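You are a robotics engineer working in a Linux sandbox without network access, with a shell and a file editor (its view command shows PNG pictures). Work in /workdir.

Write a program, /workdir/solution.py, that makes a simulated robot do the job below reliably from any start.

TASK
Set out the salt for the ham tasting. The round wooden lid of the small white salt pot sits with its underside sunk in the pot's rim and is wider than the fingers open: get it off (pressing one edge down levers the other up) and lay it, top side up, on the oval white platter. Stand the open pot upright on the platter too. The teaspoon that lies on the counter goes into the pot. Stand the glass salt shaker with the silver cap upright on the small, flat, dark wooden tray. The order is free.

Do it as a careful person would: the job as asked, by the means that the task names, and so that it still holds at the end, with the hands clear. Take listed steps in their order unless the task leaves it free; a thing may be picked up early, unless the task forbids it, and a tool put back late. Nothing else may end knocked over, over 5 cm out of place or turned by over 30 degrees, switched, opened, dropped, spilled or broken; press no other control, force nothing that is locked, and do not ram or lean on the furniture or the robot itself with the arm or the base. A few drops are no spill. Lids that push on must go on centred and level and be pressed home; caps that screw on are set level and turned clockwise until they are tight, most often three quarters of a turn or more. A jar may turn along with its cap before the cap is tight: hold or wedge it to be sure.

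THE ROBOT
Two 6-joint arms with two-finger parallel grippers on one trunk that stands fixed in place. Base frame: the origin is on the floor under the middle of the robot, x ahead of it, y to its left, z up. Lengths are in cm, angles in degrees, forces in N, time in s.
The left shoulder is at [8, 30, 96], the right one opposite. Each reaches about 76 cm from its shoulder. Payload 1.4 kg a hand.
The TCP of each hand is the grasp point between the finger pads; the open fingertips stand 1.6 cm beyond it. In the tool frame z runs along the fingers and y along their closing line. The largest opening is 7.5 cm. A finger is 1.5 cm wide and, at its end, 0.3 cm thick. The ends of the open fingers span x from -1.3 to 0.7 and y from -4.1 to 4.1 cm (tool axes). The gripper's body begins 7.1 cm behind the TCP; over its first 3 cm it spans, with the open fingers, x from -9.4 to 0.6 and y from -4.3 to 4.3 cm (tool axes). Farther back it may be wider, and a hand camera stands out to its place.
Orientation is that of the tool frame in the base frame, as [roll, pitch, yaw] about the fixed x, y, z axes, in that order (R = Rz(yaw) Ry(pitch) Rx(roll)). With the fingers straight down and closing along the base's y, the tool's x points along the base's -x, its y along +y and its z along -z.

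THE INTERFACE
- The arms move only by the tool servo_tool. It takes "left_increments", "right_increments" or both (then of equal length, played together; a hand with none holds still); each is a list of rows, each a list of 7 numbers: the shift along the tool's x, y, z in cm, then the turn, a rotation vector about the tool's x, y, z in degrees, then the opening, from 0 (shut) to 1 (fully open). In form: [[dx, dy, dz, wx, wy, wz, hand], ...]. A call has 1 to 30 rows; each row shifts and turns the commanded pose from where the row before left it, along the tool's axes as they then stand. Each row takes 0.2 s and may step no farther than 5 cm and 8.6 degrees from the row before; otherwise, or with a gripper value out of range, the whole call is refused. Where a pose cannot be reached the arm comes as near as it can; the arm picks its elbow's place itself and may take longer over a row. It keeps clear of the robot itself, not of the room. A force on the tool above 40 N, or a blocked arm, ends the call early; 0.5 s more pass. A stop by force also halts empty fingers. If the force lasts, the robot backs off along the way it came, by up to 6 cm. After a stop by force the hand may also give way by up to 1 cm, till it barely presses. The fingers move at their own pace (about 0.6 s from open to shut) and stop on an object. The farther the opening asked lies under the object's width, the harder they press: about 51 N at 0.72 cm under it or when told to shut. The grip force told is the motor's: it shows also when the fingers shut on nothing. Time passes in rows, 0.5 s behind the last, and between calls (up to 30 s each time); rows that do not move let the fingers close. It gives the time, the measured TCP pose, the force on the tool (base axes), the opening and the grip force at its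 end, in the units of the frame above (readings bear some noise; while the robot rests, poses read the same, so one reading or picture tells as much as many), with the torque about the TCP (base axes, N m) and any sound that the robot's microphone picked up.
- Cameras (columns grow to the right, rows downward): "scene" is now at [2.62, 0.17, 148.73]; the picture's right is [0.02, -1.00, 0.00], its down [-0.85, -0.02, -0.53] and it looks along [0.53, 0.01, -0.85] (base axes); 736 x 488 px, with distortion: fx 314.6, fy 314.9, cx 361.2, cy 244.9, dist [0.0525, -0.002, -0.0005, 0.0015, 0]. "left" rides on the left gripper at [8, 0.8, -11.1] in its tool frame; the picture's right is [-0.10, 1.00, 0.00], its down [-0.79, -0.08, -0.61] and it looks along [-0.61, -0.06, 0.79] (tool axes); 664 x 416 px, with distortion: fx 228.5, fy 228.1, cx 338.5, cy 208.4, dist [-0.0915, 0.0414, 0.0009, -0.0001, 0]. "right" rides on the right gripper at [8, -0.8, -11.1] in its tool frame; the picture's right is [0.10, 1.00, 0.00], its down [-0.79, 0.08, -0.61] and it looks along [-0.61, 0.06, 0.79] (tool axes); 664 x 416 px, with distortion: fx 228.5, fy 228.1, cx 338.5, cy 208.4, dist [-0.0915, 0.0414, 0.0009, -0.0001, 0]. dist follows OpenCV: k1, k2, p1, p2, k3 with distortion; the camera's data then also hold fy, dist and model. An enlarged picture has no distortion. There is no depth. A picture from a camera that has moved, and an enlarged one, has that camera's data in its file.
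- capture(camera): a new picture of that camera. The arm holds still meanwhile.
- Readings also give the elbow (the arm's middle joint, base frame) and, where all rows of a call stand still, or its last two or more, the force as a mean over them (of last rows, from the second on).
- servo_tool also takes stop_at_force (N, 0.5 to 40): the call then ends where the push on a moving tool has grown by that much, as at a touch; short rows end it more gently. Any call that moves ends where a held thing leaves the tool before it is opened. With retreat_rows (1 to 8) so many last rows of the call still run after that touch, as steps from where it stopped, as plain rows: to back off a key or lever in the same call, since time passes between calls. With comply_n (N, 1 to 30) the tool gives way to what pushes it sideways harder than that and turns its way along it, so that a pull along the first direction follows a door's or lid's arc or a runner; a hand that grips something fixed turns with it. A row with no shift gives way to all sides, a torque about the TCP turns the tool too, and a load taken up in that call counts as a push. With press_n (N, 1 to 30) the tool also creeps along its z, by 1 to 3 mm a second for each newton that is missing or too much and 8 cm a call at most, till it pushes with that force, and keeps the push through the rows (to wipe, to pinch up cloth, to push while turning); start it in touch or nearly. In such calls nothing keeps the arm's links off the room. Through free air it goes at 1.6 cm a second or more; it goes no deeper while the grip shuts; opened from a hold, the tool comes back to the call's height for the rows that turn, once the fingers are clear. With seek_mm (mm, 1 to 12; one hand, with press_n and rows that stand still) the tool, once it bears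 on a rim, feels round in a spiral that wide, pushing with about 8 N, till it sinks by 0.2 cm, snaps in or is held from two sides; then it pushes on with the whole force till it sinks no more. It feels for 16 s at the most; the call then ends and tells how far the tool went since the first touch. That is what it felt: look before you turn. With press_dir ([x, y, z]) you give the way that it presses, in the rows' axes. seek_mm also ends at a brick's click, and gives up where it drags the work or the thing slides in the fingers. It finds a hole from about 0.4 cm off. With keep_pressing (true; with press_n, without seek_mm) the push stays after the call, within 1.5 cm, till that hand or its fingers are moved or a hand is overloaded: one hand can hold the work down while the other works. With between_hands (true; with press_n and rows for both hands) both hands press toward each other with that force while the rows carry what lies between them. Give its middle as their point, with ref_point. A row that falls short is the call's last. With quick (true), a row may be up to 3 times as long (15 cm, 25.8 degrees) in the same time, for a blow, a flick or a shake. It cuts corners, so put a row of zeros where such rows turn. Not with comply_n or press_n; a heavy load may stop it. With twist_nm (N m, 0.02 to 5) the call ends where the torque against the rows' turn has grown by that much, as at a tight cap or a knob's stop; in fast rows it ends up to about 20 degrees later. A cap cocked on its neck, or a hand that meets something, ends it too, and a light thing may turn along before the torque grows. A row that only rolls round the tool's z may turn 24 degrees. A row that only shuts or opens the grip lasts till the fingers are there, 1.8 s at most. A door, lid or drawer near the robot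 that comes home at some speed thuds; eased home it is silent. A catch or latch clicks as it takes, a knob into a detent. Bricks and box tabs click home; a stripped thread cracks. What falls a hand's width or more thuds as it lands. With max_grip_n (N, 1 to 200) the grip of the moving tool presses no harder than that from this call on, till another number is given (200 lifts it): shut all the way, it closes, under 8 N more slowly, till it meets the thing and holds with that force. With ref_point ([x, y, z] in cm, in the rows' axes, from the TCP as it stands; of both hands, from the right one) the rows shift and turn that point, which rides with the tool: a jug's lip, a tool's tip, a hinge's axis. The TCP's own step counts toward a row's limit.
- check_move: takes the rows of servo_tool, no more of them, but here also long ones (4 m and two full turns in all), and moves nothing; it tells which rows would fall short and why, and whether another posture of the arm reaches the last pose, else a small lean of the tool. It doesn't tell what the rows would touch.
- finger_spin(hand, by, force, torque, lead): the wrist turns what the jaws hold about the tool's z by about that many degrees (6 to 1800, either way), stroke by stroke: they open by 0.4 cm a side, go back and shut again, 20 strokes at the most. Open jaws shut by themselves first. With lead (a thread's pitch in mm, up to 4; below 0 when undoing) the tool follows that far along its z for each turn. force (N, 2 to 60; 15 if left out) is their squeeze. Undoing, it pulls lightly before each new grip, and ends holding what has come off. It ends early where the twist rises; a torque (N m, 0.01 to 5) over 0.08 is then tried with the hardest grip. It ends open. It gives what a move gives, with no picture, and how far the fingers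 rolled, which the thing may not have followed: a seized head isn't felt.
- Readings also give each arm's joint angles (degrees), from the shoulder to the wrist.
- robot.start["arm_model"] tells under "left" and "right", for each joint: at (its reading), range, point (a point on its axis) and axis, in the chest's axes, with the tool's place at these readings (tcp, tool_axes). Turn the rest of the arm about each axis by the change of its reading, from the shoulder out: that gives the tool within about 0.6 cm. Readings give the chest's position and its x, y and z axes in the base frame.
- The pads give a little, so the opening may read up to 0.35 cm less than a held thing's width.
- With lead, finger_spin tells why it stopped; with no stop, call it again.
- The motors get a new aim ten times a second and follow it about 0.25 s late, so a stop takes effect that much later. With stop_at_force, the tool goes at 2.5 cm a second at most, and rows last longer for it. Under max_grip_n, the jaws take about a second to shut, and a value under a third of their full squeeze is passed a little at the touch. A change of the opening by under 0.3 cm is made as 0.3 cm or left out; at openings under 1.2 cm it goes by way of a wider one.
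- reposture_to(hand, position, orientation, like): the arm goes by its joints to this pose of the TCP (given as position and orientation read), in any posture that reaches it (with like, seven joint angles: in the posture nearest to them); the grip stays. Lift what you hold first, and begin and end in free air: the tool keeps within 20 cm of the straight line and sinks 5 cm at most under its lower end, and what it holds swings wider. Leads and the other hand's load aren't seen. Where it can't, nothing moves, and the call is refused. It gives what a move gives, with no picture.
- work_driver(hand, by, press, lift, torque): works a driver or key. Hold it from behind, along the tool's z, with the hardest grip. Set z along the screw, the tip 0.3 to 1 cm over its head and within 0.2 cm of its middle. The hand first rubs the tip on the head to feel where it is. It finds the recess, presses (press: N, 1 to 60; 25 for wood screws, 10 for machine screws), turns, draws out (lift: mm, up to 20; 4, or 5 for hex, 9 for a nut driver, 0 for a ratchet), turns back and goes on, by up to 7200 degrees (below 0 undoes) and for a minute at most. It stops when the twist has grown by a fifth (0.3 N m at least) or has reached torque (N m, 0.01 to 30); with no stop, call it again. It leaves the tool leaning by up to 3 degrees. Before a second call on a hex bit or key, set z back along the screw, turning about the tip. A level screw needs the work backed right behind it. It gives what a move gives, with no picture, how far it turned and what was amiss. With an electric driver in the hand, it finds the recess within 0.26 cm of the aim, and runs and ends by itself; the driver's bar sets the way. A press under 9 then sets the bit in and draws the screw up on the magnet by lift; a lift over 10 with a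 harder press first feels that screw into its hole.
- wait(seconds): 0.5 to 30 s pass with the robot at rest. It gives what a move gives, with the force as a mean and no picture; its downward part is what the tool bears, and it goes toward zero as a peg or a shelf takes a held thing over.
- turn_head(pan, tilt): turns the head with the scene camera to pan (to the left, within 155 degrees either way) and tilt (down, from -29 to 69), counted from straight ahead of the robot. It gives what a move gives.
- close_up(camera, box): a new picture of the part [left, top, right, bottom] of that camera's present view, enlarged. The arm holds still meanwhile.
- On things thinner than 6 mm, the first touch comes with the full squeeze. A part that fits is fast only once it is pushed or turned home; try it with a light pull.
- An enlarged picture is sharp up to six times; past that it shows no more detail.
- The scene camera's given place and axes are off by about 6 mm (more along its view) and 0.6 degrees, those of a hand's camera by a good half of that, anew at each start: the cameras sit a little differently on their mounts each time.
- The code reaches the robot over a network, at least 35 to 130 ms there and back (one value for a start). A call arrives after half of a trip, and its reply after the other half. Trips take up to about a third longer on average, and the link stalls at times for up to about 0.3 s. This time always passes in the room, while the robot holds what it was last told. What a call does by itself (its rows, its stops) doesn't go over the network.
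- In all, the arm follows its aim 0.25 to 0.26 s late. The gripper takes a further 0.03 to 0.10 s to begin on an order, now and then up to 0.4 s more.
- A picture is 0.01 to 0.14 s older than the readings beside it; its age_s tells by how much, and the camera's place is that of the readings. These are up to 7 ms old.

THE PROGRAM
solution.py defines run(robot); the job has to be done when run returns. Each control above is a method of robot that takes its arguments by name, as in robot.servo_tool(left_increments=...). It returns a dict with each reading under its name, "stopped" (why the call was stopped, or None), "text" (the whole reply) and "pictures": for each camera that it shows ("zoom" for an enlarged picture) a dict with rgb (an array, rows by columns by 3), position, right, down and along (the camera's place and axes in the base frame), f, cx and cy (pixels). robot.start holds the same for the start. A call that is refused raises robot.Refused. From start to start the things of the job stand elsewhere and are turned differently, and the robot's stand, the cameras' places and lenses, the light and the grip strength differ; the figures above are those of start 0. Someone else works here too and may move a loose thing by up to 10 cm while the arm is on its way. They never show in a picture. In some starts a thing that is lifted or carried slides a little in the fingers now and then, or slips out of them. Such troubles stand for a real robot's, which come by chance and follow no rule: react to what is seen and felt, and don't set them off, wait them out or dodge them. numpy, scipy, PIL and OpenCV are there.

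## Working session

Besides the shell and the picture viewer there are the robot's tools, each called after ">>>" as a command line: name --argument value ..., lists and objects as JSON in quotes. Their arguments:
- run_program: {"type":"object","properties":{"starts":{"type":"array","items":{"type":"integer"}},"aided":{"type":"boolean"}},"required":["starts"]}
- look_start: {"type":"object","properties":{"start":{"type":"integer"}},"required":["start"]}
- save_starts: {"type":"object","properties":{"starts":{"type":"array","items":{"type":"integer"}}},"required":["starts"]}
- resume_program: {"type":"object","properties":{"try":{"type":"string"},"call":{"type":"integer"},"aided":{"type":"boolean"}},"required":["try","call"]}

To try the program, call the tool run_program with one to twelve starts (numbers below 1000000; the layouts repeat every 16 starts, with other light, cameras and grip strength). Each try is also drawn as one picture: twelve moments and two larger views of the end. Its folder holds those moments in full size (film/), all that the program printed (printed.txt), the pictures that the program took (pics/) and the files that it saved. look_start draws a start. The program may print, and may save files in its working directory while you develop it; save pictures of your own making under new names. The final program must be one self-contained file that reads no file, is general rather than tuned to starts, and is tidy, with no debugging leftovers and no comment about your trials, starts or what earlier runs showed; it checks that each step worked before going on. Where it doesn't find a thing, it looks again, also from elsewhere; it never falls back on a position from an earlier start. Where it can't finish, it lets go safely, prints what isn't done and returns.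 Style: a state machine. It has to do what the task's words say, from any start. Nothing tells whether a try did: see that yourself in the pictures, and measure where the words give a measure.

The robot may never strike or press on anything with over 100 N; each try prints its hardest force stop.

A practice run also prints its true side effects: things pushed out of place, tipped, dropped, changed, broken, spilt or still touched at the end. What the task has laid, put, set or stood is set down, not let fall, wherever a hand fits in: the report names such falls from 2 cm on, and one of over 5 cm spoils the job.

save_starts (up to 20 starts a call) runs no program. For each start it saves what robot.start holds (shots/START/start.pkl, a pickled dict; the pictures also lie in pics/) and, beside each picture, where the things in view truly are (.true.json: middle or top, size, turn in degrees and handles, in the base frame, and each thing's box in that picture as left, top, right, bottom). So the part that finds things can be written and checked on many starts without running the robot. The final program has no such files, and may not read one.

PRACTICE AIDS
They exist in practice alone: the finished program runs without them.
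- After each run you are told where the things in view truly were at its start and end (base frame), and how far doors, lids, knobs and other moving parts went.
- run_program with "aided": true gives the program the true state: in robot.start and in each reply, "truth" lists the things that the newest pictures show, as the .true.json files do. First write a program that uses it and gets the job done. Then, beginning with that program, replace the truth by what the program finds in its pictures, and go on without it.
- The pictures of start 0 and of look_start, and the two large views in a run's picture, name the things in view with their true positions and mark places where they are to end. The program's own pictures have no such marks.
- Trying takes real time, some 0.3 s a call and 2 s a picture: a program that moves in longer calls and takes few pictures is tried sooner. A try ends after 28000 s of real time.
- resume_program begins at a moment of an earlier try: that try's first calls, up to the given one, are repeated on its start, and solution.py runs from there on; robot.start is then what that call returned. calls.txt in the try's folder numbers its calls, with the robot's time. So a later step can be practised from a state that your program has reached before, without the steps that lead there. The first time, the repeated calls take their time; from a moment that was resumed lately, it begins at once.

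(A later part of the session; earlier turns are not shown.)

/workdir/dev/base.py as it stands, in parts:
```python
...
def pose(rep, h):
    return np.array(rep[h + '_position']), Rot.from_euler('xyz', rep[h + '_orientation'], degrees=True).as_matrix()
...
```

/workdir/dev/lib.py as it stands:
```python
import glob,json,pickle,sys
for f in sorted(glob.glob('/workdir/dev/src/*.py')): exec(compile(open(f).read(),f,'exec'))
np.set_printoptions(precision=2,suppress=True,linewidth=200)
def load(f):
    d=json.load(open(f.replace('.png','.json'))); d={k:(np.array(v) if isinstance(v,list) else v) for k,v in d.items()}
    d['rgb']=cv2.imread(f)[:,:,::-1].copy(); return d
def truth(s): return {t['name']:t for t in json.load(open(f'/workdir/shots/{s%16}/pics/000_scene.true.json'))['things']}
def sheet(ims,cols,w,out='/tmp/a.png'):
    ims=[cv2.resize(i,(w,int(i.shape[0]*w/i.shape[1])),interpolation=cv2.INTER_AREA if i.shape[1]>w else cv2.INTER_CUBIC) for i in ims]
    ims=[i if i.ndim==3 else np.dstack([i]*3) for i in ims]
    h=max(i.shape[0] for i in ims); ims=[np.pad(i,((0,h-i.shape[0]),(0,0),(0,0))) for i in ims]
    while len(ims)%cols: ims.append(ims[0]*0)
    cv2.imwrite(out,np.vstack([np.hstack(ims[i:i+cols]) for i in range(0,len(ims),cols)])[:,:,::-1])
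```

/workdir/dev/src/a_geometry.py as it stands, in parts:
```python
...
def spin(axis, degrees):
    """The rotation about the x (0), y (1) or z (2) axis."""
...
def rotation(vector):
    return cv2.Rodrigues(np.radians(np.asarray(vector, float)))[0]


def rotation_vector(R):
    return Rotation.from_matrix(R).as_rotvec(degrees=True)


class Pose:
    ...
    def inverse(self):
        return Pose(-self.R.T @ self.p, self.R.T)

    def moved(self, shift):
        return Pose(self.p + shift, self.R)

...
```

```bash
cd /workdir/dev; cat src/a_geometry.py src/b_arm.py; cat base.py
```

```text
import itertools
import math

import cv2
import numpy as np
from scipy.spatial.transform import Rotation

UP = np.array([0.0, 0.0, 1.0])
COUNTER = 90.0


# ---------------------------------------------------------------- geometry

def unit(v):
    return v / np.linalg.norm(v)


def level(degrees):
    """The level unit vector with this bearing."""
    a = math.radians(degrees)
    return np.array([math.cos(a), math.sin(a), 0.0])


def bearing(v):
    return math.degrees(math.atan2(v[1], v[0]))


def wrap(degrees):
    return (degrees + 180) % 360 - 180


def spin(axis, degrees):
    """The rotation about the x (0), y (1) or z (2) axis."""
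    c, s = math.cos(math.radians(degrees)), math.sin(math.radians(degrees))
    i, j = (axis + 1) % 3, (axis + 2) % 3
    R = np.eye(3)
    R[i, i], R[i, j], R[j, i], R[j, j] = c, -s, s, c
    return R


def rotation(vector):
    return cv2.Rodrigues(np.radians(np.asarray(vector, float)))[0]


def rotation_vector(R):
    return Rotation.from_matrix(R).as_rotvec(degrees=True)


class Pose:
    def __init__(self, p, R=None):
        self.p = np.array(p, float)
        self.R = np.eye(3) if R is None else R

    def __matmul__(self, other):
        if isinstance(other, Pose):
            return Pose(self.p + self.R @ other.p, self.R @ other.R)
        return self.p + np.asarray(other, float) @ self.R.T

    def inverse(self):
        return Pose(-self.R.T @ self.p, self.R.T)

    def moved(self, shift):
        return Pose(self.p + shift, self.R)

    def backed(self, distance):
        return self.moved(-distance * self.R[:, 2])

    def toward(self, other, share):
        turn = rotation(share * rotation_vector(self.R.T @ other.R))
        return Pose(self.p + share * (other.p - self.p), self.R @ turn)

    def apart(self, other):
        """Distance and angle to the other pose."""
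        cosine = (np.trace(self.R.T @ other.R) - 1) / 2
        return np.linalg.norm(other.p - self.p), math.degrees(math.acos(np.clip(cosine, -1, 1)))

    def tilt(self):
        return math.degrees(math.acos(np.clip(self.R[2, 2], -1, 1)))


def between(poses, step, turn):
    """The poses along straight lines through the given ones, without the first."""
    out = []
    for a, b in zip(poses, poses[1:]):
        distance, angle = a.apart(b)
        n = max(1, math.ceil(distance / step), math.ceil(angle / turn))
        out += [a.toward(b, (i + 1) / n) for i in range(n)]
    return out


# ---------------------------------------------------------------- the arms

SIDE = {"left": 1, "right": -1}
FULL_GAP = 7.5
TIP = 1.5
UPPER_ARM, FOREARM, FOREARM_KINK, WRIST_LINK = 26.4, 25.22, 13.76, 7.4
WRIST_IN_TOOL = np.array([-4.4, 0.0, -16.63])
TOOL_AHEAD = np.array([[0.0, 0.0, 1.0], [0.0, 1.0, 0.0], [-1.0, 0.0, 0.0]])
# Joints: swing, shoulder, elbow, wrist pitch, wrist yaw, wrist roll.
JOINT_LOW = np.array([-100.0, -80.0, 14.0, -88.0, -88.0, -118.0])
JOINT_HIGH = np.array([100.0, 118.0, 175.0, 88.0, 88.0, 118.0])
# Balls (x, y, z, radius) in the tool frame that cover a finger and the rest of the hand.
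FINGER_BALLS = np.array([[-0.3, 0.1, 0.7, 0.8], [-0.7, 0.2, -1.5, 1.2], [-1.2, 0.3, -4.0, 1.6],
                         [-4.5, 0.3, -5.3, 1.6], [-0.8, 0.8, -6.5, 1.3], [-7.8, 0.8, -6.5, 1.3]])
HAND_BALLS = np.array([[x, y, -8.7, 2.1] for x in (-1.2, -4.4, -7.6) for y in (-2.5, 2.5)]
                      + [[-4.4, 0, -12.5, 3.4], [-4.4, 0, -16.6, 4.0],
                         [2.0, 0, -11.8, 1.0], [5.0, 0, -11.8, 1.0], [8.3, 0, -11.8, 2.0]])


def tool(heading, pitch, roll=0.0):
    """Tool axes for fingers that point along the heading and down by the pitch.

    With no roll they close sideways and the camera is under them.
    """
    return spin(2, heading) @ spin(1, pitch) @ spin(0, roll) @ TOOL_AHEAD


def shoulder(hand):
    return np.array([6.0, 30.0 * SIDE[hand], 96.0])


def joints_at(hand, pose):
    """The joint angles for a tool pose, and the reach in cm that is left over."""
    wrist = pose @ WRIST_IN_TOOL - shoulder(hand)
    swing = bearing(wrist)
    R = spin(2, -swing) @ pose.R
    pitch = math.atan2(-R[2, 2], R[0, 2])
    yaw = math.degrees(math.asin(np.clip(R[1, 2], -1, 1)))
    roll = math.degrees(math.atan2(R[1, 0], R[1, 1]))
    out = math.hypot(wrist[0], wrist[1]) - 2 - WRIST_LINK * math.cos(pitch)
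    up = wrist[2] + WRIST_LINK * math.sin(pitch)
    span = math.hypot(out, up)
    bend = math.acos(np.clip((span ** 2 - UPPER_ARM ** 2 - FOREARM ** 2) / (2 * UPPER_ARM * FOREARM), -1, 1))
    lean = math.atan2(out, up) - math.atan2(FOREARM * math.sin(bend), UPPER_ARM + FOREARM * math.cos(bend))
    lean, elbow = math.degrees(lean), math.degrees(bend) + FOREARM_KINK
    q = np.array([swing, lean, elbow, math.degrees(pitch) - lean - elbow + 90, yaw, roll])
    return q, UPPER_ARM + FOREARM - span


def arm_points(hand, q):
    """Elbow, end of the forearm and middle of the wrist."""
    angles = np.radians([q[1], q[1] + q[2] - FOREARM_KINK, q[1] + q[2] + q[3]])
    lengths = np.array([UPPER_ARM, FOREARM, WRIST_LINK])
    out, up = 2 + np.cumsum(lengths * np.sin(angles)), np.cumsum(lengths * np.cos(angles))
    return shoulder(hand) + np.outer(out, level(q[0])) + np.outer(up, UP)


def pose_at(hand, q):
    R = spin(2, q[0]) @ spin(1, q[1] + q[2] + q[3] - 90) @ spin(2, q[4]) @ spin(0, q[5]) @ TOOL_AHEAD
    return Pose(arm_points(hand, q)[2] - R @ WRIST_IN_TOOL, R)


def joint_room(hand, pose):
    """Degrees left to the nearest joint stop; negative where the pose is out of reach."""
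    q, spare = joints_at(hand, pose)
    return min(np.min(q - JOINT_LOW), np.min(JOINT_HIGH - q), 4 * spare)


def balls_at(hand, pose, gap):
    """Centres and radii of balls that cover the arm; the fingers' come first."""
    finger = FINGER_BALLS + [0, gap / 2, 0, 0]
    local = np.vstack([finger, finger * [1, -1, 1, 1], HAND_BALLS])
    elbow, forearm_end, wrist = arm_points(hand, joints_at(hand, pose)[0])
    links = np.vstack([(wrist + forearm_end) / 2, np.linspace(forearm_end, elbow, 7),
                       np.linspace(elbow, shoulder(hand), 6)[1:-1]])
    return np.vstack([pose @ local[:, :3], links]), np.r_[local[:, 3], np.full(len(links), 4.2)]


def clearance(hand, pose, gap, posts, fingers=True):
    """The least distance from the arm to the counter and to posts (x, y, radius, top)."""
    centres, radii = balls_at(hand, pose, gap)
    if not fingers:
        centres, radii = centres[2 * len(FINGER_BALLS):], radii[2 * len(FINGER_BALLS):]
    least = np.min(centres[:, 2] - radii) - COUNTER
    for x, y, radius, top in posts:
        beside = np.hypot(centres[:, 0] - x, centres[:, 1] - y) - radius
        above = centres[:, 2] - top
        least = min(least, np.min(np.hypot(np.maximum(beside, 0), np.maximum(above, 0)) - radii))
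    return least


def joint_path(hand, postures):
    """Tool poses along straight lines in joint space, without the first."""
    out = []
    for a, b in zip(postures, postures[1:]):
        n = math.ceil(np.max(np.abs(b - a) * [1.6, 1.6, 1.2, 1, 1, 0.8]) / 5)
        out += [pose_at(hand, a + (b - a) * (i + 1) / n) for i in range(n)]
    return out


class Setback(Exception):
    """A step did not go as planned."""


class Arm:
    """One arm: keeps the commanded pose, which the soft joints only trail."""

    def __init__(self, robot, hand):
        self.robot, self.hand = robot, hand
        self.read(robot.start)
        self.aim, self.opening = self.pose, self.gap

    def read(self, reply):
        angles = reply[self.hand + "_orientation"]
        self.pose = Pose(reply[self.hand + "_position"], Rotation.from_euler("xyz", angles, degrees=True).as_matrix())
        self.gap = reply[self.hand + "_finger_gap"]

    def follow(self, poses, step=1.5, turn=4.0, **options):
        """Moves the commanded pose through the poses."""
        path = [self.aim] + between([self.aim] + list(poses), step, turn)
        rows = [[*map(float, a.R.T @ (b.p - a.p)), *map(float, rotation_vector(a.R.T @ b.R)),
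                 float(np.clip(self.opening / FULL_GAP, 0, 1))] for a, b in zip(path, path[1:])]
        for first in range(0, len(rows), 30):
            reply = self.robot.servo_tool(**{self.hand + "_increments": rows[first:first + 30]}, **options)
            self.read(reply)
            self.aim = path[min(first + 30, len(rows))]
            trouble = reply["stopped"] or next((key for key in reply if "out of reach" in key), None)
            if trouble:
                self.aim = self.pose
                raise Setback(f"the {self.hand} arm stopped: {trouble}")

    def shift(self, offset, step=1.0):
        self.follow([self.aim.moved(offset)], step)

    def settle(self, pose, within=0.2, tries=3):
        """Makes up for sag and friction until the readings are at the pose."""
        for _ in range(tries):
            miss = pose.p - self.pose.p
            if np.linalg.norm(miss) < within:
                break
            aim = Pose(self.aim.p + miss, pose.R)
            if np.linalg.norm(aim.p - pose.p) > 3 or joint_room(self.hand, aim) < 0.5:
                break
            self.follow([aim])

    def go(self, pose, step=1.0, within=0.2):
        self.follow([pose], step)
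        self.settle(pose, within)

    def grip(self, opening, force=200):
        """Opens or shuts the fingers and waits for them."""
        self.opening = opening
        self.follow([self.aim] * 7, max_grip_n=force)

    def travel(self, goal, posts, opening=None):
        """Takes the empty hand to the goal, over whatever stands in between."""
        start, end = joints_at(self.hand, self.aim)[0], joints_at(self.hand, goal)[0]
        paths = []
        for lifts in sorted(itertools.product((0, 10, 22, 38), repeat=2), key=sum):
            over = [np.maximum(q - [0, lift, 0, 0, 0, 0], JOINT_LOW + 4) for q, lift in zip((start, end), lifts)]
            path = joint_path(self.hand, [start, *over, end]) or [goal]
            room = np.array([clearance(self.hand, pose, FULL_GAP, posts) for pose in [self.aim] + path])
            index = np.arange(len(room))
            wanted = np.minimum(3.5, np.minimum(room[0] + 0.4 * index, room[-1] + 0.4 * index[::-1]) - 0.3)
            paths.append((np.min(room - wanted), path))
            if paths[-1][0] >= 0:
                break
        if opening is not None:
            self.opening = opening
        self.follow(max(paths, key=lambda entry: entry[0])[1], 4.5, 8.0)

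    def park(self, posts):
        """Folds the arm away to its side, out of the head's view of the counter."""
        self.travel(pose_at(self.hand, np.array([55.0 * SIDE[self.hand], -38, 112, 60, 0, 0])), posts, FULL_GAP)


import time
import numpy as np
import cv2
from scipy.spatial.transform import Rotation as Rot

R0 = np.array([[0., 0, 1], [0, 1, 0], [-1, 0, 0]])
SIDE = {'left': 1, 'right': -1}
def rot(axis, deg): return Rot.from_euler(axis, deg, degrees=True).as_matrix()
def tool(az, pitch, roll=0.):
    return Rot.from_euler('ZYX', [az, pitch, roll], degrees=True).as_matrix() @ R0
def ik(hand, p, R):
    s = SIDE[hand]
    w = p - 16.63 * R[:, 2] - 4.4 * R[:, 0] - np.array([6., 30 * s, 96])
    az = np.degrees(np.arctan2(w[1], w[0]))
    pitch, yaw, roll = Rot.from_matrix(rot('z', -az) @ R @ R0.T).as_euler('YZX', degrees=True)
    r = np.hypot(w[0], w[1]) - 2 - 7.4 * np.cos(np.radians(pitch))
    z = w[2] + 7.4 * np.sin(np.radians(pitch))
    d = np.hypot(r, z); a, b = 26.4, 25.22
    c = np.clip((d * d - a * a - b * b) / (2 * a * b), -1, 1)
    bend = np.arccos(c)
    q2 = np.degrees(np.arctan2(r, z) - np.arctan2(b * np.sin(bend), a + b * np.cos(bend)))
    q4 = np.degrees(bend) + 13.76
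    q5 = pitch - q2 - q4 + 90
    return np.array([-s * az, q2, 0, q4, q5, 90 + s * yaw, -s * roll]), a + b - d
def pose(rep, h):
    return np.array(rep[h + '_position']), Rot.from_euler('xyz', rep[h + '_orientation'], degrees=True).as_matrix()
def rows(p0, Ra, p1, Rb, g, step=3., turn=7., nmin=1):
    rv = Rot.from_matrix(Ra.T @ Rb).as_rotvec()
    n = int(max(nmin, np.ceil(np.linalg.norm(p1 - p0) / step), np.ceil(np.degrees(np.linalg.norm(rv)) / turn)))
    out = []
    for i in range(n):
        Ri = Ra @ Rot.from_rotvec(rv * i / n).as_matrix()
        out.append([*map(float, Ri.T @ (p1 - p0) / n), *map(float, np.degrees(rv) / n), float(g)])
    return out
def show(rep, h, tag=''):
    print(tag, 't', rep['time_s'], h, rep[h+'_position'], rep[h+'_orientation'], 'F', rep[h+'_wrist_force'], 'T', rep[h+'_torque'], 'gap', rep[h+'_finger_gap'], rep[h+'_grasp_force'], 'q', rep[h+'_joint angles'], rep['stopped'])
def project(pic, P):
    P = np.asarray(P, float) - pic['position']
    z = P @ pic['along']; x = P @ pic['right'] / z; y = P @ pic['down'] / z
    if 'dist' in pic:
        k1, k2, p1, p2, k3 = pic['dist']; r2 = x * x + y * y
        k = 1 + r2 * (k1 + r2 * (k2 + r2 * k3))
        x, y = x * k + 2 * p1 * x * y + p2 * (r2 + 2 * x * x), y * k + p1 * (r2 + 2 * y * y) + 2 * p2 * x * y
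    return np.stack([pic['cx'] + pic['f'] * x, pic['cy'] + pic.get('fy', pic['f']) * y], -1)
LO=np.array([-148,-88,-1,2,-88,2,-118.]); HI=np.array([173,118,1,175,88,178,118.])
def fk(hand,q):
    s=SIDE[hand]; a=np.radians(q[1]); b=np.radians(q[1]+q[3]-13.76); pitch=q[1]+q[3]+q[4]-90; c=np.radians(pitch)
    r=2+26.4*np.sin(a)+25.22*np.sin(b)+7.4*np.cos(c); z=26.4*np.cos(a)+25.22*np.cos(b)-7.4*np.sin(c)
    A=rot('z',-s*q[0]); R=A@Rot.from_euler('YZX',[pitch,s*(q[5]-90),-s*q[6]],degrees=True).as_matrix()@R0
    return np.array([6.,30*s,96])+A@[r,0,z]+16.63*R[:,2]+4.4*R[:,0],R
def margin(hand,p,R):
    q,slack=ik(hand,np.array(p,float),R); m=np.minimum(q-LO,HI-q); m[2]=99
    return min(m.min(),slack*5)
```

```bash
cd /workdir/dev; cat > v1.py <<'E'
from lib import *
D=pickle.load(open(f'/workdir/runs/{sys.argv[1]}/data.pkl','rb'))
P=D['pics']
sheet([P[n]['rgb'] for n in ['scene','all','salt bowl','teaspoon','salt shaker','mill tray']],2,736,'/tmp/a.png')
sheet([P[n]['rgb'] for n in ['h_shaker','h_tray','h_lid','h_spoon','h_platter','serving platter']],2,736,'/tmp/b.png')
E
python v1.py 012_start8
```

```text
(no output)
```

View /tmp/a.png

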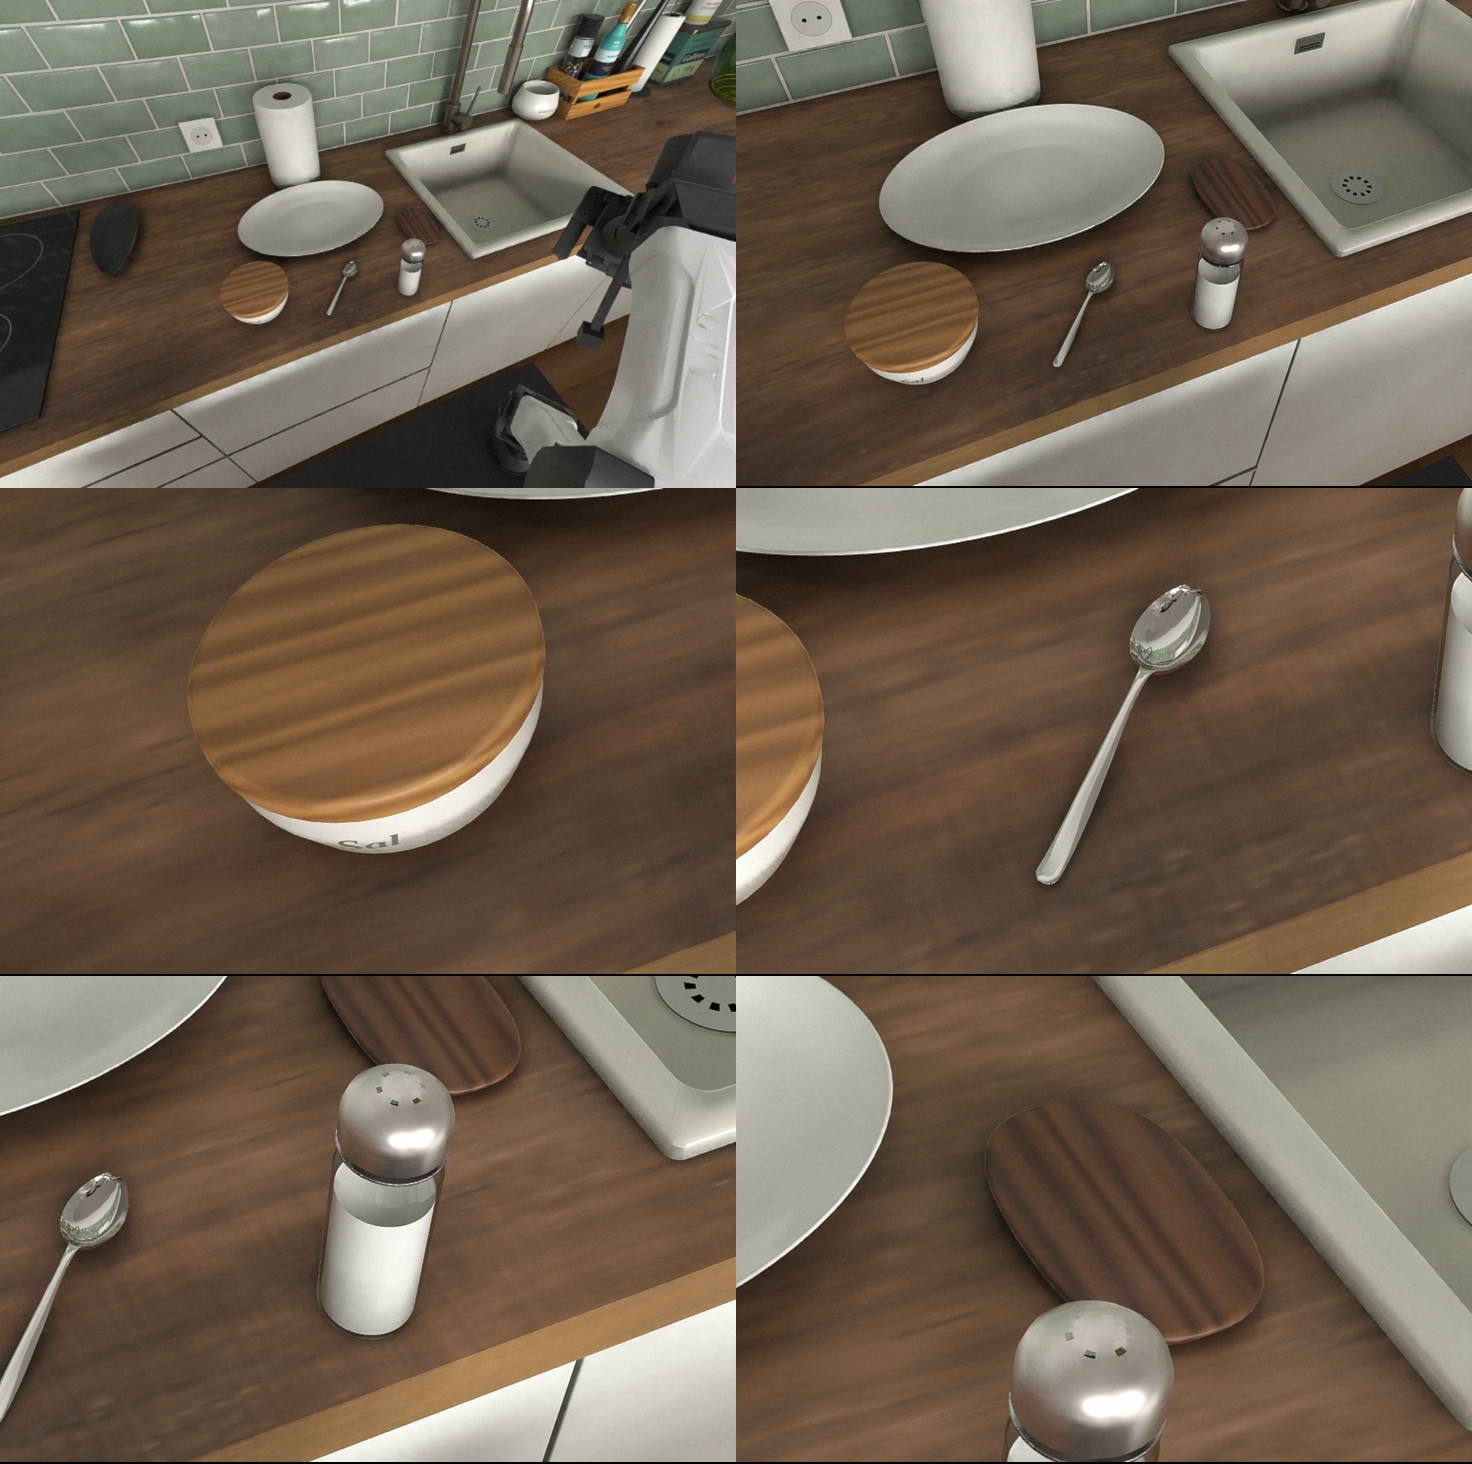

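View /tmp/b.png

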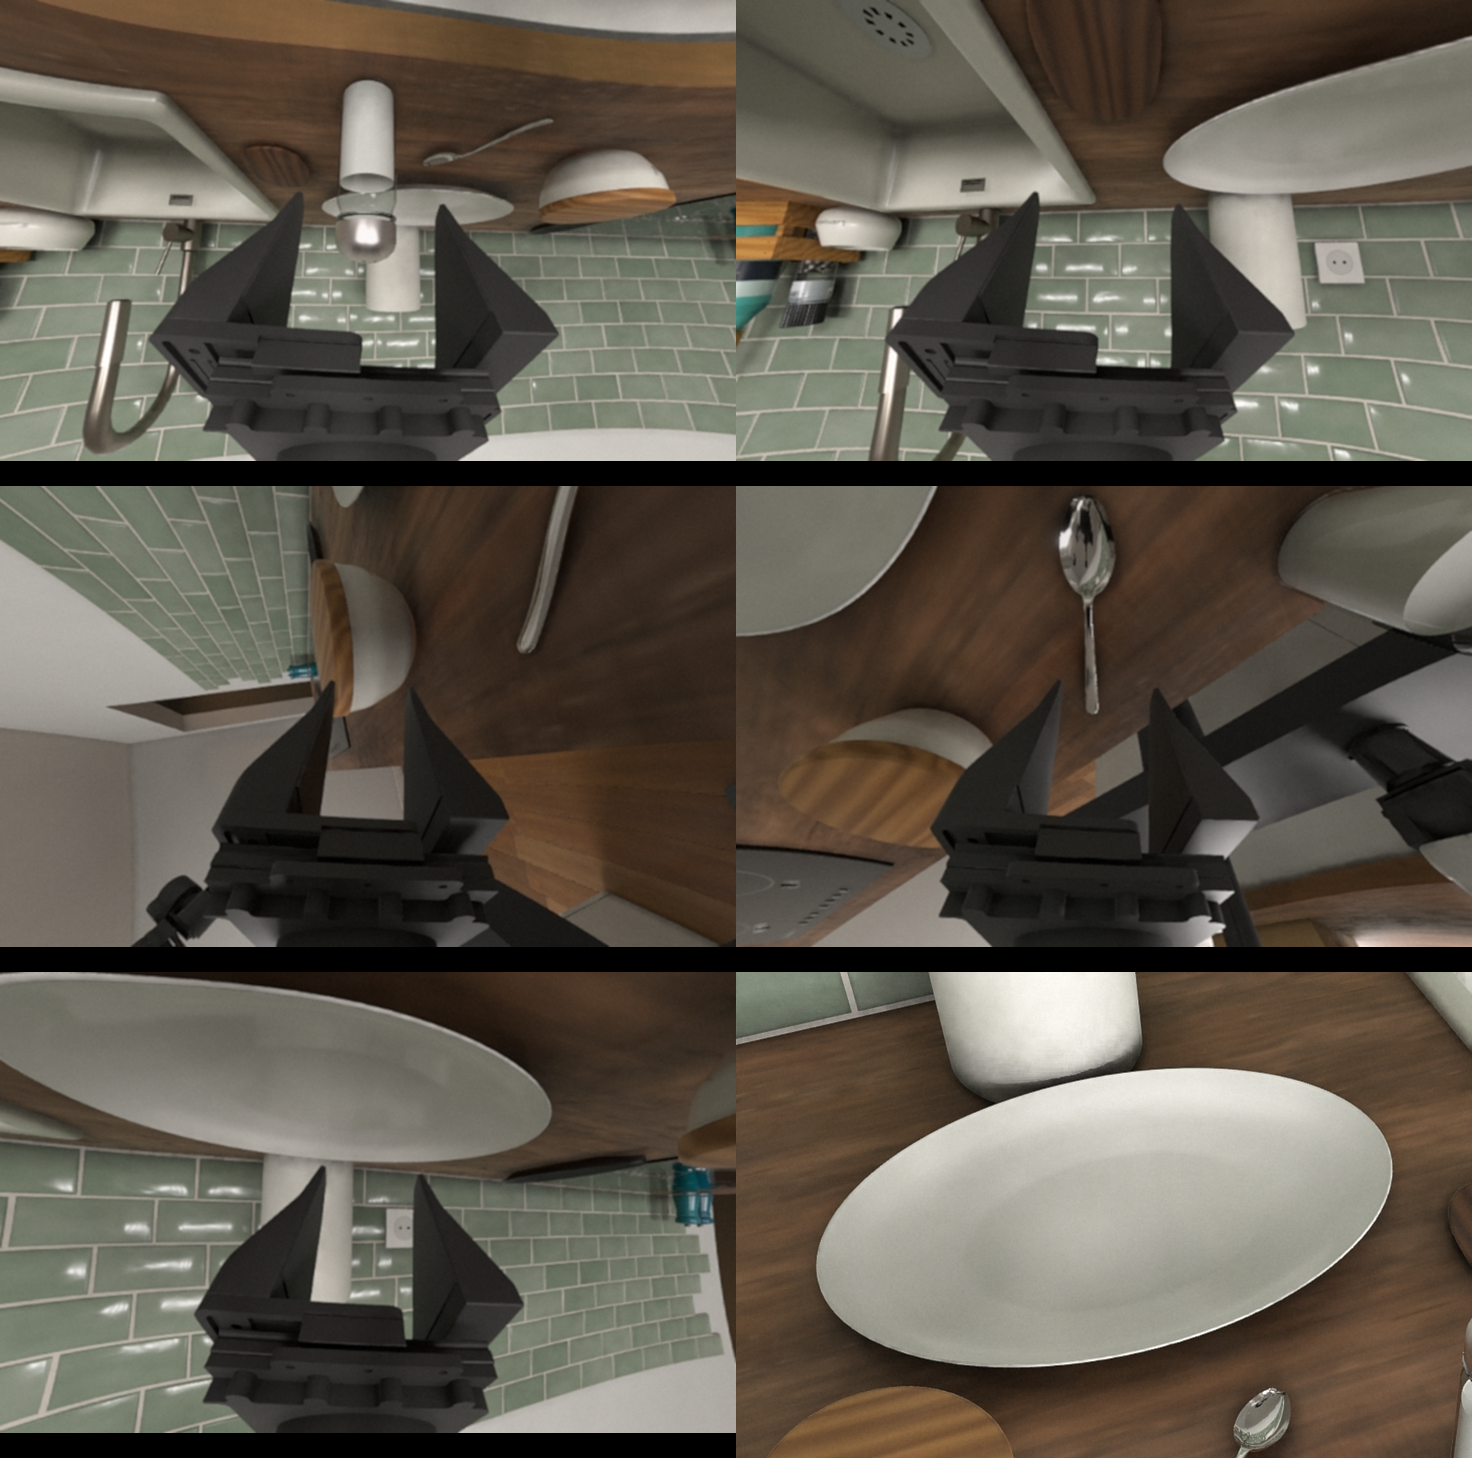

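```bash
cd /workdir/dev; cat > v2.py <<'E'
from lib import *
D=pickle.load(open(f'/workdir/runs/{sys.argv[1]}/data.pkl','rb'))
P=D['pics']; ims=[]
for n in sys.argv[2:]:
    rgb=P[n]['rgb']; f=cv2.GaussianBlur(rgb.astype(np.float32),(0,0),.8); s=f.sum(2)+20
    w=(f[...,0]-f[...,2])/s; r=(f[...,0]-2*f[...,1]+f[...,2])/s
    ims+=[rgb,np.clip(w*500+30,0,255).astype(np.uint8),np.clip(r*900+110,0,255).astype(np.uint8)]
sheet(ims,3,600)
E
python v2.py 012_start9 all 'mill tray' h_tray h_lid h_spoon
```

```text
(no output)
```

View /tmp/a.png

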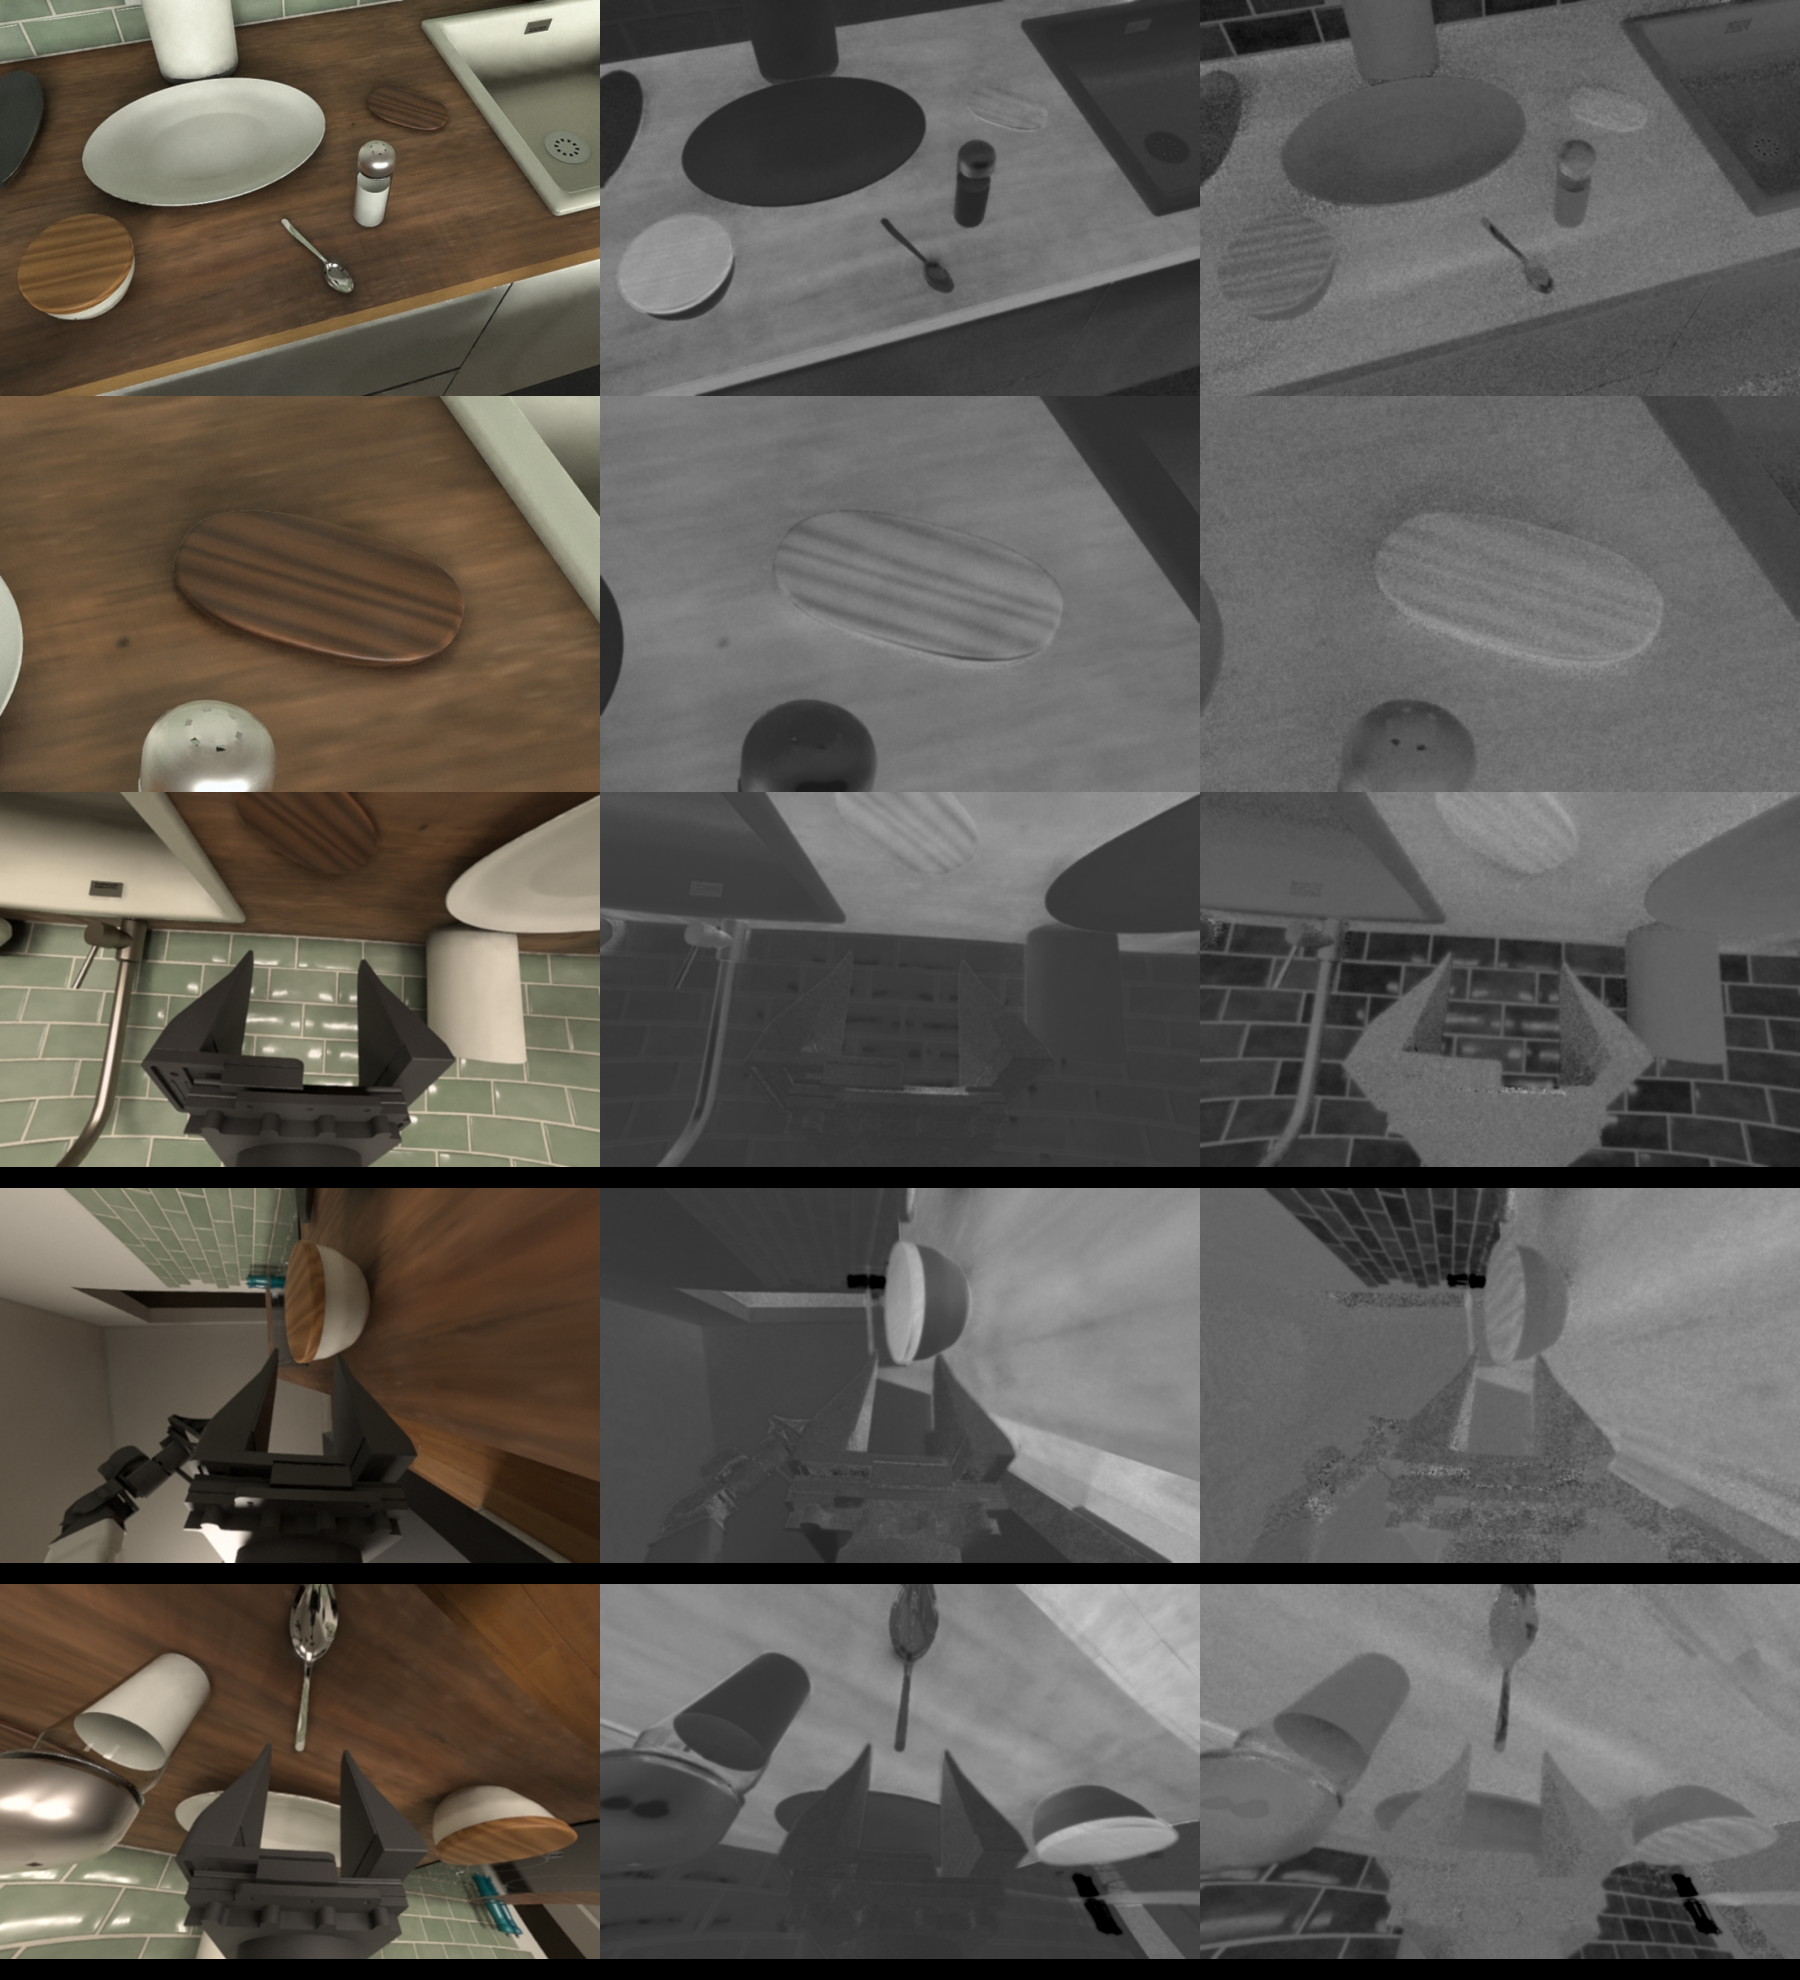

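```bash
cd /workdir/dev; cat > src/c_view.py <<'E'
# ---------------------------------------------------------------- pictures

def bilinear(image, uv):
    flat = np.asarray(uv, np.float32).reshape(-1, 2)
    padded = np.resize(flat, (-(-len(flat) // 1000), 1000, 2))
    values = cv2.remap(image, padded, None, cv2.INTER_LINEAR, borderMode=cv2.BORDER_REPLICATE)
    return values.reshape(-1, *image.shape[2:])[:len(flat)].reshape(uv.shape[:-1] + image.shape[2:])


class View:
    """An undistorted picture as maps of lightness, warmth and redness, with its camera."""

    def __init__(self, picture):
        self.camera = Pose(picture["position"], np.column_stack([picture[k] for k in ("right", "down", "along")]))
        self.focal = np.array([picture["f"], picture.get("fy", picture["f"])], float)
        self.centre = np.array([picture["cx"], picture["cy"]], float)
        rgb = np.asarray(picture["rgb"], np.float32)
        self.usable = np.zeros(rgb.shape[:2], np.float32)
        self.usable[2:-2, 2:-2] = 1
        if picture.get("dist") is not None:
            K = np.array([[self.focal[0], 0, self.centre[0]], [0, self.focal[1], self.centre[1]], [0, 0, 1]])
            maps = cv2.initUndistortRectifyMap(K, np.array(picture["dist"], float), None, K, rgb.shape[1::-1], cv2.CV_32FC1)
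            rgb = cv2.remap(rgb, *maps, cv2.INTER_LINEAR, borderMode=cv2.BORDER_REPLICATE)
            self.usable = cv2.remap(self.usable, *maps, cv2.INTER_NEAREST)
        self.rgb = rgb
        red, green, blue = cv2.split(cv2.GaussianBlur(rgb, (0, 0), 0.7))
        total = red + green + blue + 20
        self.maps = np.dstack([np.log(total), (red - blue) / total, (red - 2 * green + blue) / total])

    def project(self, points):
        local = self.camera.inverse() @ points
        return self.centre + self.focal * local[..., :2] / np.maximum(local[..., 2:], 1.0)

    def scale(self, point):
        """Pixels to the centimetre at the point."""
        return self.focal[0] / max((point - self.camera.p) @ self.camera.R[:, 2], 1.0)

    def sees(self, uv):
        return bilinear(self.usable, uv) > 0.99

    def hide(self, shape, pose, margin=3):
        """Leaves out the part of the picture that the shape covers."""
        for points, _ in shape:
            hull = cv2.convexHull(np.clip(self.project(pose @ points), -5000, 5000).astype(np.int32))
            cv2.fillConvexPoly(self.usable, hull, 0)
            cv2.polylines(self.usable, [hull], True, 0, 2 * margin + 1)

    def outline(self, shape, pose, count=160):
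        """Points of the shape on its visible outline, their outward normals in the picture and their tints."""
        hulls = []
        for points, tint in shape:
            uv = self.project(pose @ points)
            order = cv2.convexHull(uv.astype(np.float32), returnPoints=False)[:, 0]
            hulls.append((points[order], uv[order], tint))
        spacing = sum(cv2.arcLength(uv.astype(np.float32), True) for _, uv, _ in hulls) / count
        found = []
        for k, (points, uv, tint) in enumerate(hulls):
            sides = np.roll(uv, -1, 0) - uv
            lengths = np.linalg.norm(sides, axis=1) + 1e-9
            starts = np.r_[0, np.cumsum(lengths)]
            along = np.arange(spacing / 2, starts[-1], spacing)
            i = np.searchsorted(starts, along) - 1
            share = ((along - starts[i]) / lengths[i])[:, None]
            normals = sides[i, ::-1] * [1, -1] / lengths[i, None]
            beyond = uv[i] + share * sides[i] + 0.7 * normals
            keep = self.sees(beyond)
            for j, (_, cover, other_tint) in enumerate(hulls):
                if j < k or j > k and other_tint is tint:
                    edges, offsets = np.roll(cover, -1, 0) - cover, beyond[:, None] - cover
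                    keep &= np.any(edges[:, 0] * offsets[..., 1] < edges[:, 1] * offsets[..., 0], axis=1)
            spots = points[i] + share * (np.roll(points, -1, 0) - points)[i]
            found.append(np.c_[spots, normals, np.tile(tint, (len(i), 1))][keep])
        return np.split(np.vstack(found), [3, 5], axis=1)

    def contrast(self, uv, normals, tints, width, maps=None):
        """How well the picture steps from the tint to something else at these points, from 0 to 1."""
        maps = self.maps if maps is None else maps
        step = bilinear(maps, uv - width * normals) - bilinear(maps, uv + width * normals)
        strength = np.sum(step * tints[..., :3], -1) + tints[..., 3] * np.abs(step[..., 0])
        return np.maximum(strength, 0) / (1 + np.abs(strength)) * self.sees(uv)

    def search(self, shape, pose, shifts, slack):
        """The pose, shifted by that one of the shifts with which the outline lies best on edges."""
        points, normals, tints = self.outline(shape, pose, 70)
        if len(points) < 8:
            return pose
        width = max(1.0, slack * self.scale(pose.p))
        maps = cv2.GaussianBlur(self.maps, (0, 0), width / 2)
        uv = self.project((pose @ points)[None] + shifts[:, None])
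        scores = self.contrast(uv, normals, tints, width, maps).mean(1)
        return pose.moved(shifts[np.argmax(scores)])

    def edges(self, shape, pose, reach):
        """Outline points with their normals, the offset in pixels to the best edge, and its contrast."""
        points, normals, tints = self.outline(shape, pose)
        offsets = np.linspace(-reach, reach, 21)
        uv = self.project(pose @ points)[:, None] + offsets[:, None] * normals[:, None]
        contrast = self.contrast(uv, normals[:, None], tints[:, None], max(1.2, reach / 6))
        raw = contrast / (1 - contrast)
        best = np.clip(np.argmax(contrast * (1 - 0.3 * (offsets / reach) ** 2), 1), 1, len(offsets) - 2)
        near = np.abs(offsets - offsets[best, None]) <= 2.0
        weights = near * raw ** 4 + 1e-12 * near
        return points, normals, (weights @ offsets) / weights.sum(1), contrast[np.arange(len(best)), best]

    def fit(self, shape, pose, freedom):
        """Moves the shape's outline onto the picture's edges.

        The freedom is how far it may be off: cm along and degrees about the base's x, y and z.
        Gives the pose and the share of the outline that then lies on edges.
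        """
        freedom, change = np.asarray(freedom, float), np.zeros(6)

        def placed(delta):
            return Pose(pose.p + delta[:3], rotation(delta[3:]) @ pose.R)

        for reach in (9, 7, 5, 4, 3, 3):
            if len(self.outline(shape, placed(change))[0]) < 15:
                return pose, 0.0
            points, normals, offsets, contrast = self.edges(shape, placed(change), reach)
            uv = self.project(placed(change) @ points)
            slopes = np.column_stack([np.sum((self.project(placed(change + 0.01 * freedom * axis) @ points) - uv)
                                             * normals, 1) / 0.01 for axis in np.eye(6)])
            past, step = change / np.maximum(freedom, 1e-9), np.zeros(6)
            for _ in range(5):
                weights = 0.2 * contrast / (1 + ((offsets - slopes @ step) / (reach / 3)) ** 2) ** 2
                step = np.linalg.solve(slopes.T @ (slopes * weights[:, None]) + np.eye(6),
                                       slopes.T @ (weights * offsets) - past)
            change = change + step * freedom
        _, _, offsets, contrast = self.edges(shape, placed(change), 4)
        return placed(change), float(np.mean((np.abs(offsets) < 1.6) & (contrast > 0.4))) if len(offsets) else 0.0
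E
cat > src/b2_shapes.py <<'E'
# ---------------------------------------------------------------- the things

# A tint weighs the steps of lightness, warmth, redness and lightness either way, from inside an outline to outside.
PALE = np.array([1.0, -20.0, 0.0, 0.0])
METAL = np.array([0.0, -25.0, 0.0, 0.5])
ORANGE = np.array([0.0, 30.0, 0.0, 1.0])
REDDISH = np.array([0.0, 0.0, 60.0, 5.0])
BLACK = np.array([-4.0, 0.0, 0.0, 0.0])


def oval(length, width, z, x=0.0, power=2.0, count=48):
    a = np.linspace(0, 2 * np.pi, count, endpoint=False)
    c, s = np.cos(a), np.sin(a)
    reach = (np.abs(c) ** power + np.abs(s) ** power) ** (-1 / power)
    return np.c_[x + length / 2 * reach * c, width / 2 * reach * s, np.full(count, z)]


def turned(*profile):
    return np.vstack([oval(2 * radius, 2 * radius, z) for radius, z in profile])


def strip(*sections):
    return np.array([[x, side * width / 2, z] for x, width, z in sections for side in (1, -1)])


# A shape is a list of convex parts (points, tint), the upper ones first. Its origin is the middle of its foot.
POT_RADIUS, POT_HEIGHT, LID_RADIUS = 5.9, 6.0, 6.2
LID = [(turned((6.1, 0.4), (6.2, 0.6), (6.2, 1.3), (6.0, 1.6)), ORANGE)]
POT = [(turned((3.0, 0), (4.3, 0.8), (5.1, 2), (5.6, 3.5), (5.9, 5.2), (5.9, 6)), PALE)]
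CLOSED_POT = [(LID[0][0] + [0, 0, 5.6], ORANGE)] + POT
PLATTER = [(oval(36, 24.6, 2.7, count=96), PALE)]
TRAY = [(oval(13.1, 8.2, 0.8, power=2.7), REDDISH)]
SHAKER = [(turned((2.1, 11), (2.2, 12.3), (1.9, 13.3), (1.0, 13.9)), METAL), (turned((1.9, 0.4), (2.0, 1), (2.0, 8)), PALE)]
SPOON = [(oval(4.6, 2.9, 0.9, x=4.7), METAL), (strip((2.6, 0.45, 0.8), (0, 0.5, 1.3), (-6.5, 1.0, 0.5), (-7, 0.6, 0.4)), METAL)]
E
cat >> lib.py <<'E'
def data(r): return pickle.load(open(f'/workdir/runs/{r}/data.pkl','rb'))
def tpose(t):
    c=np.array(t['centre']); return Pose([c[0],c[1],c[2]-t['size'][2]/2],spin(2,t.get('yaw',0)))
def draw(v,items,zoom=3,pad=15,size=None):
    """items: (shape,pose,colour)"""
    uvs=[v.project(p@v.outline(s,p,200)[0]) for s,p,c in items]
    a=np.vstack(uvs+[v.project(items[0][1].p)[None]]); lo=np.maximum(a.min(0)-pad,0).astype(int); hi=np.minimum(a.max(0)+pad,v.rgb.shape[1::-1]).astype(int)
    im=v.rgb[lo[1]:hi[1],lo[0]:hi[0]]
    if im.size==0: return np.zeros((size or 50,size or 50,3),np.uint8)
    if size: zoom=size/max(im.shape[:2])
    im=cv2.resize(np.clip(255*(im/255)**.7,0,255).astype(np.uint8),None,fx=zoom,fy=zoom,interpolation=cv2.INTER_CUBIC)
    for uv,(s,p,c) in zip(uvs,items):
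        for q in (uv-lo+.5)*zoom-.5: cv2.circle(im,(int(q[0]*4),int(q[1]*4)),4,c,-1,cv2.LINE_AA,2)
    if size: im=np.pad(im,((0,max(0,size-im.shape[0])),(0,max(0,size-im.shape[1])),(0,0)))[:size,:size]
    return im
SH={'salt bowl':'CLOSED_POT','teaspoon':'SPOON','salt shaker':'SHAKER','mill tray':'TRAY','serving platter':'PLATTER'}
def grid(r,step,rz=None):
    a=np.arange(-r,r+1e-6,step); z=np.arange(-rz,rz+1e-6,step) if rz else [0]
    return np.array(list(itertools.product(a,a,z)))
E
cat > v3.py <<'E'
from lib import *
ims=[]
for r in ['012_start8']:
    D=data(r); P=D['pics']; T=D['truth']
    for pn,n in [('salt bowl','salt bowl'),('teaspoon','teaspoon'),('salt shaker','salt shaker'),('mill tray','mill tray'),('serving platter','serving platter'),('h_lid','salt bowl'),('h_shaker','salt shaker'),('h_spoon','teaspoon'),('h_shaker','salt bowl')]:
        v=View(P[pn]); s=globals()[SH[n]]; p0=tpose(T[n]); hand=pn[:2]=='h_'
        p=v.search(s,p0,grid(3,.4,2) if hand else grid(2.4,.3),.3)
        p,q=v.fit(s,p,[1,1,1,4,4,4] if hand else [1,1,0,0,0,4])
        print(pn,n,p.p-p0.p,rotation_vector(p.R@p0.R.T),round(q,2))
        ims.append(draw(v,[(s,p,(0,255,0))],size=500))
sheet(ims,3,500)
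E
python v3.py
```

```text
salt bowl salt bowl [ 0.29 -0.93  0.  ] [ 0.    0.   -0.23] 0.52
teaspoon teaspoon [ 0.16 -0.8   0.  ] [0.   0.   1.48] 0.5
salt shaker salt shaker [ 0.07 -0.52  0.  ] [ 0.    0.   -0.05] 0.49
mill tray mill tray [ 0.03 -0.36  0.  ] [ 0.    0.   -1.31] 0.49
serving platter serving platter [-0.2  -0.96  0.  ] [ 0.    0.   -0.32] 0.71
h_lid salt bowl [0.38 2.7  1.74] [-5.48  0.47  0.08] 0.63
h_shaker salt shaker [-0.84 -1.06  1.64] [-2.63 -4.83  0.36] 0.56
h_spoon teaspoon [1.16 1.   0.93] [-1.6  -2.49  3.76] 0.75
h_shaker salt bowl [-0.16  0.31 -0.19] [-2.58 -2.36  0.21] 0.79
```

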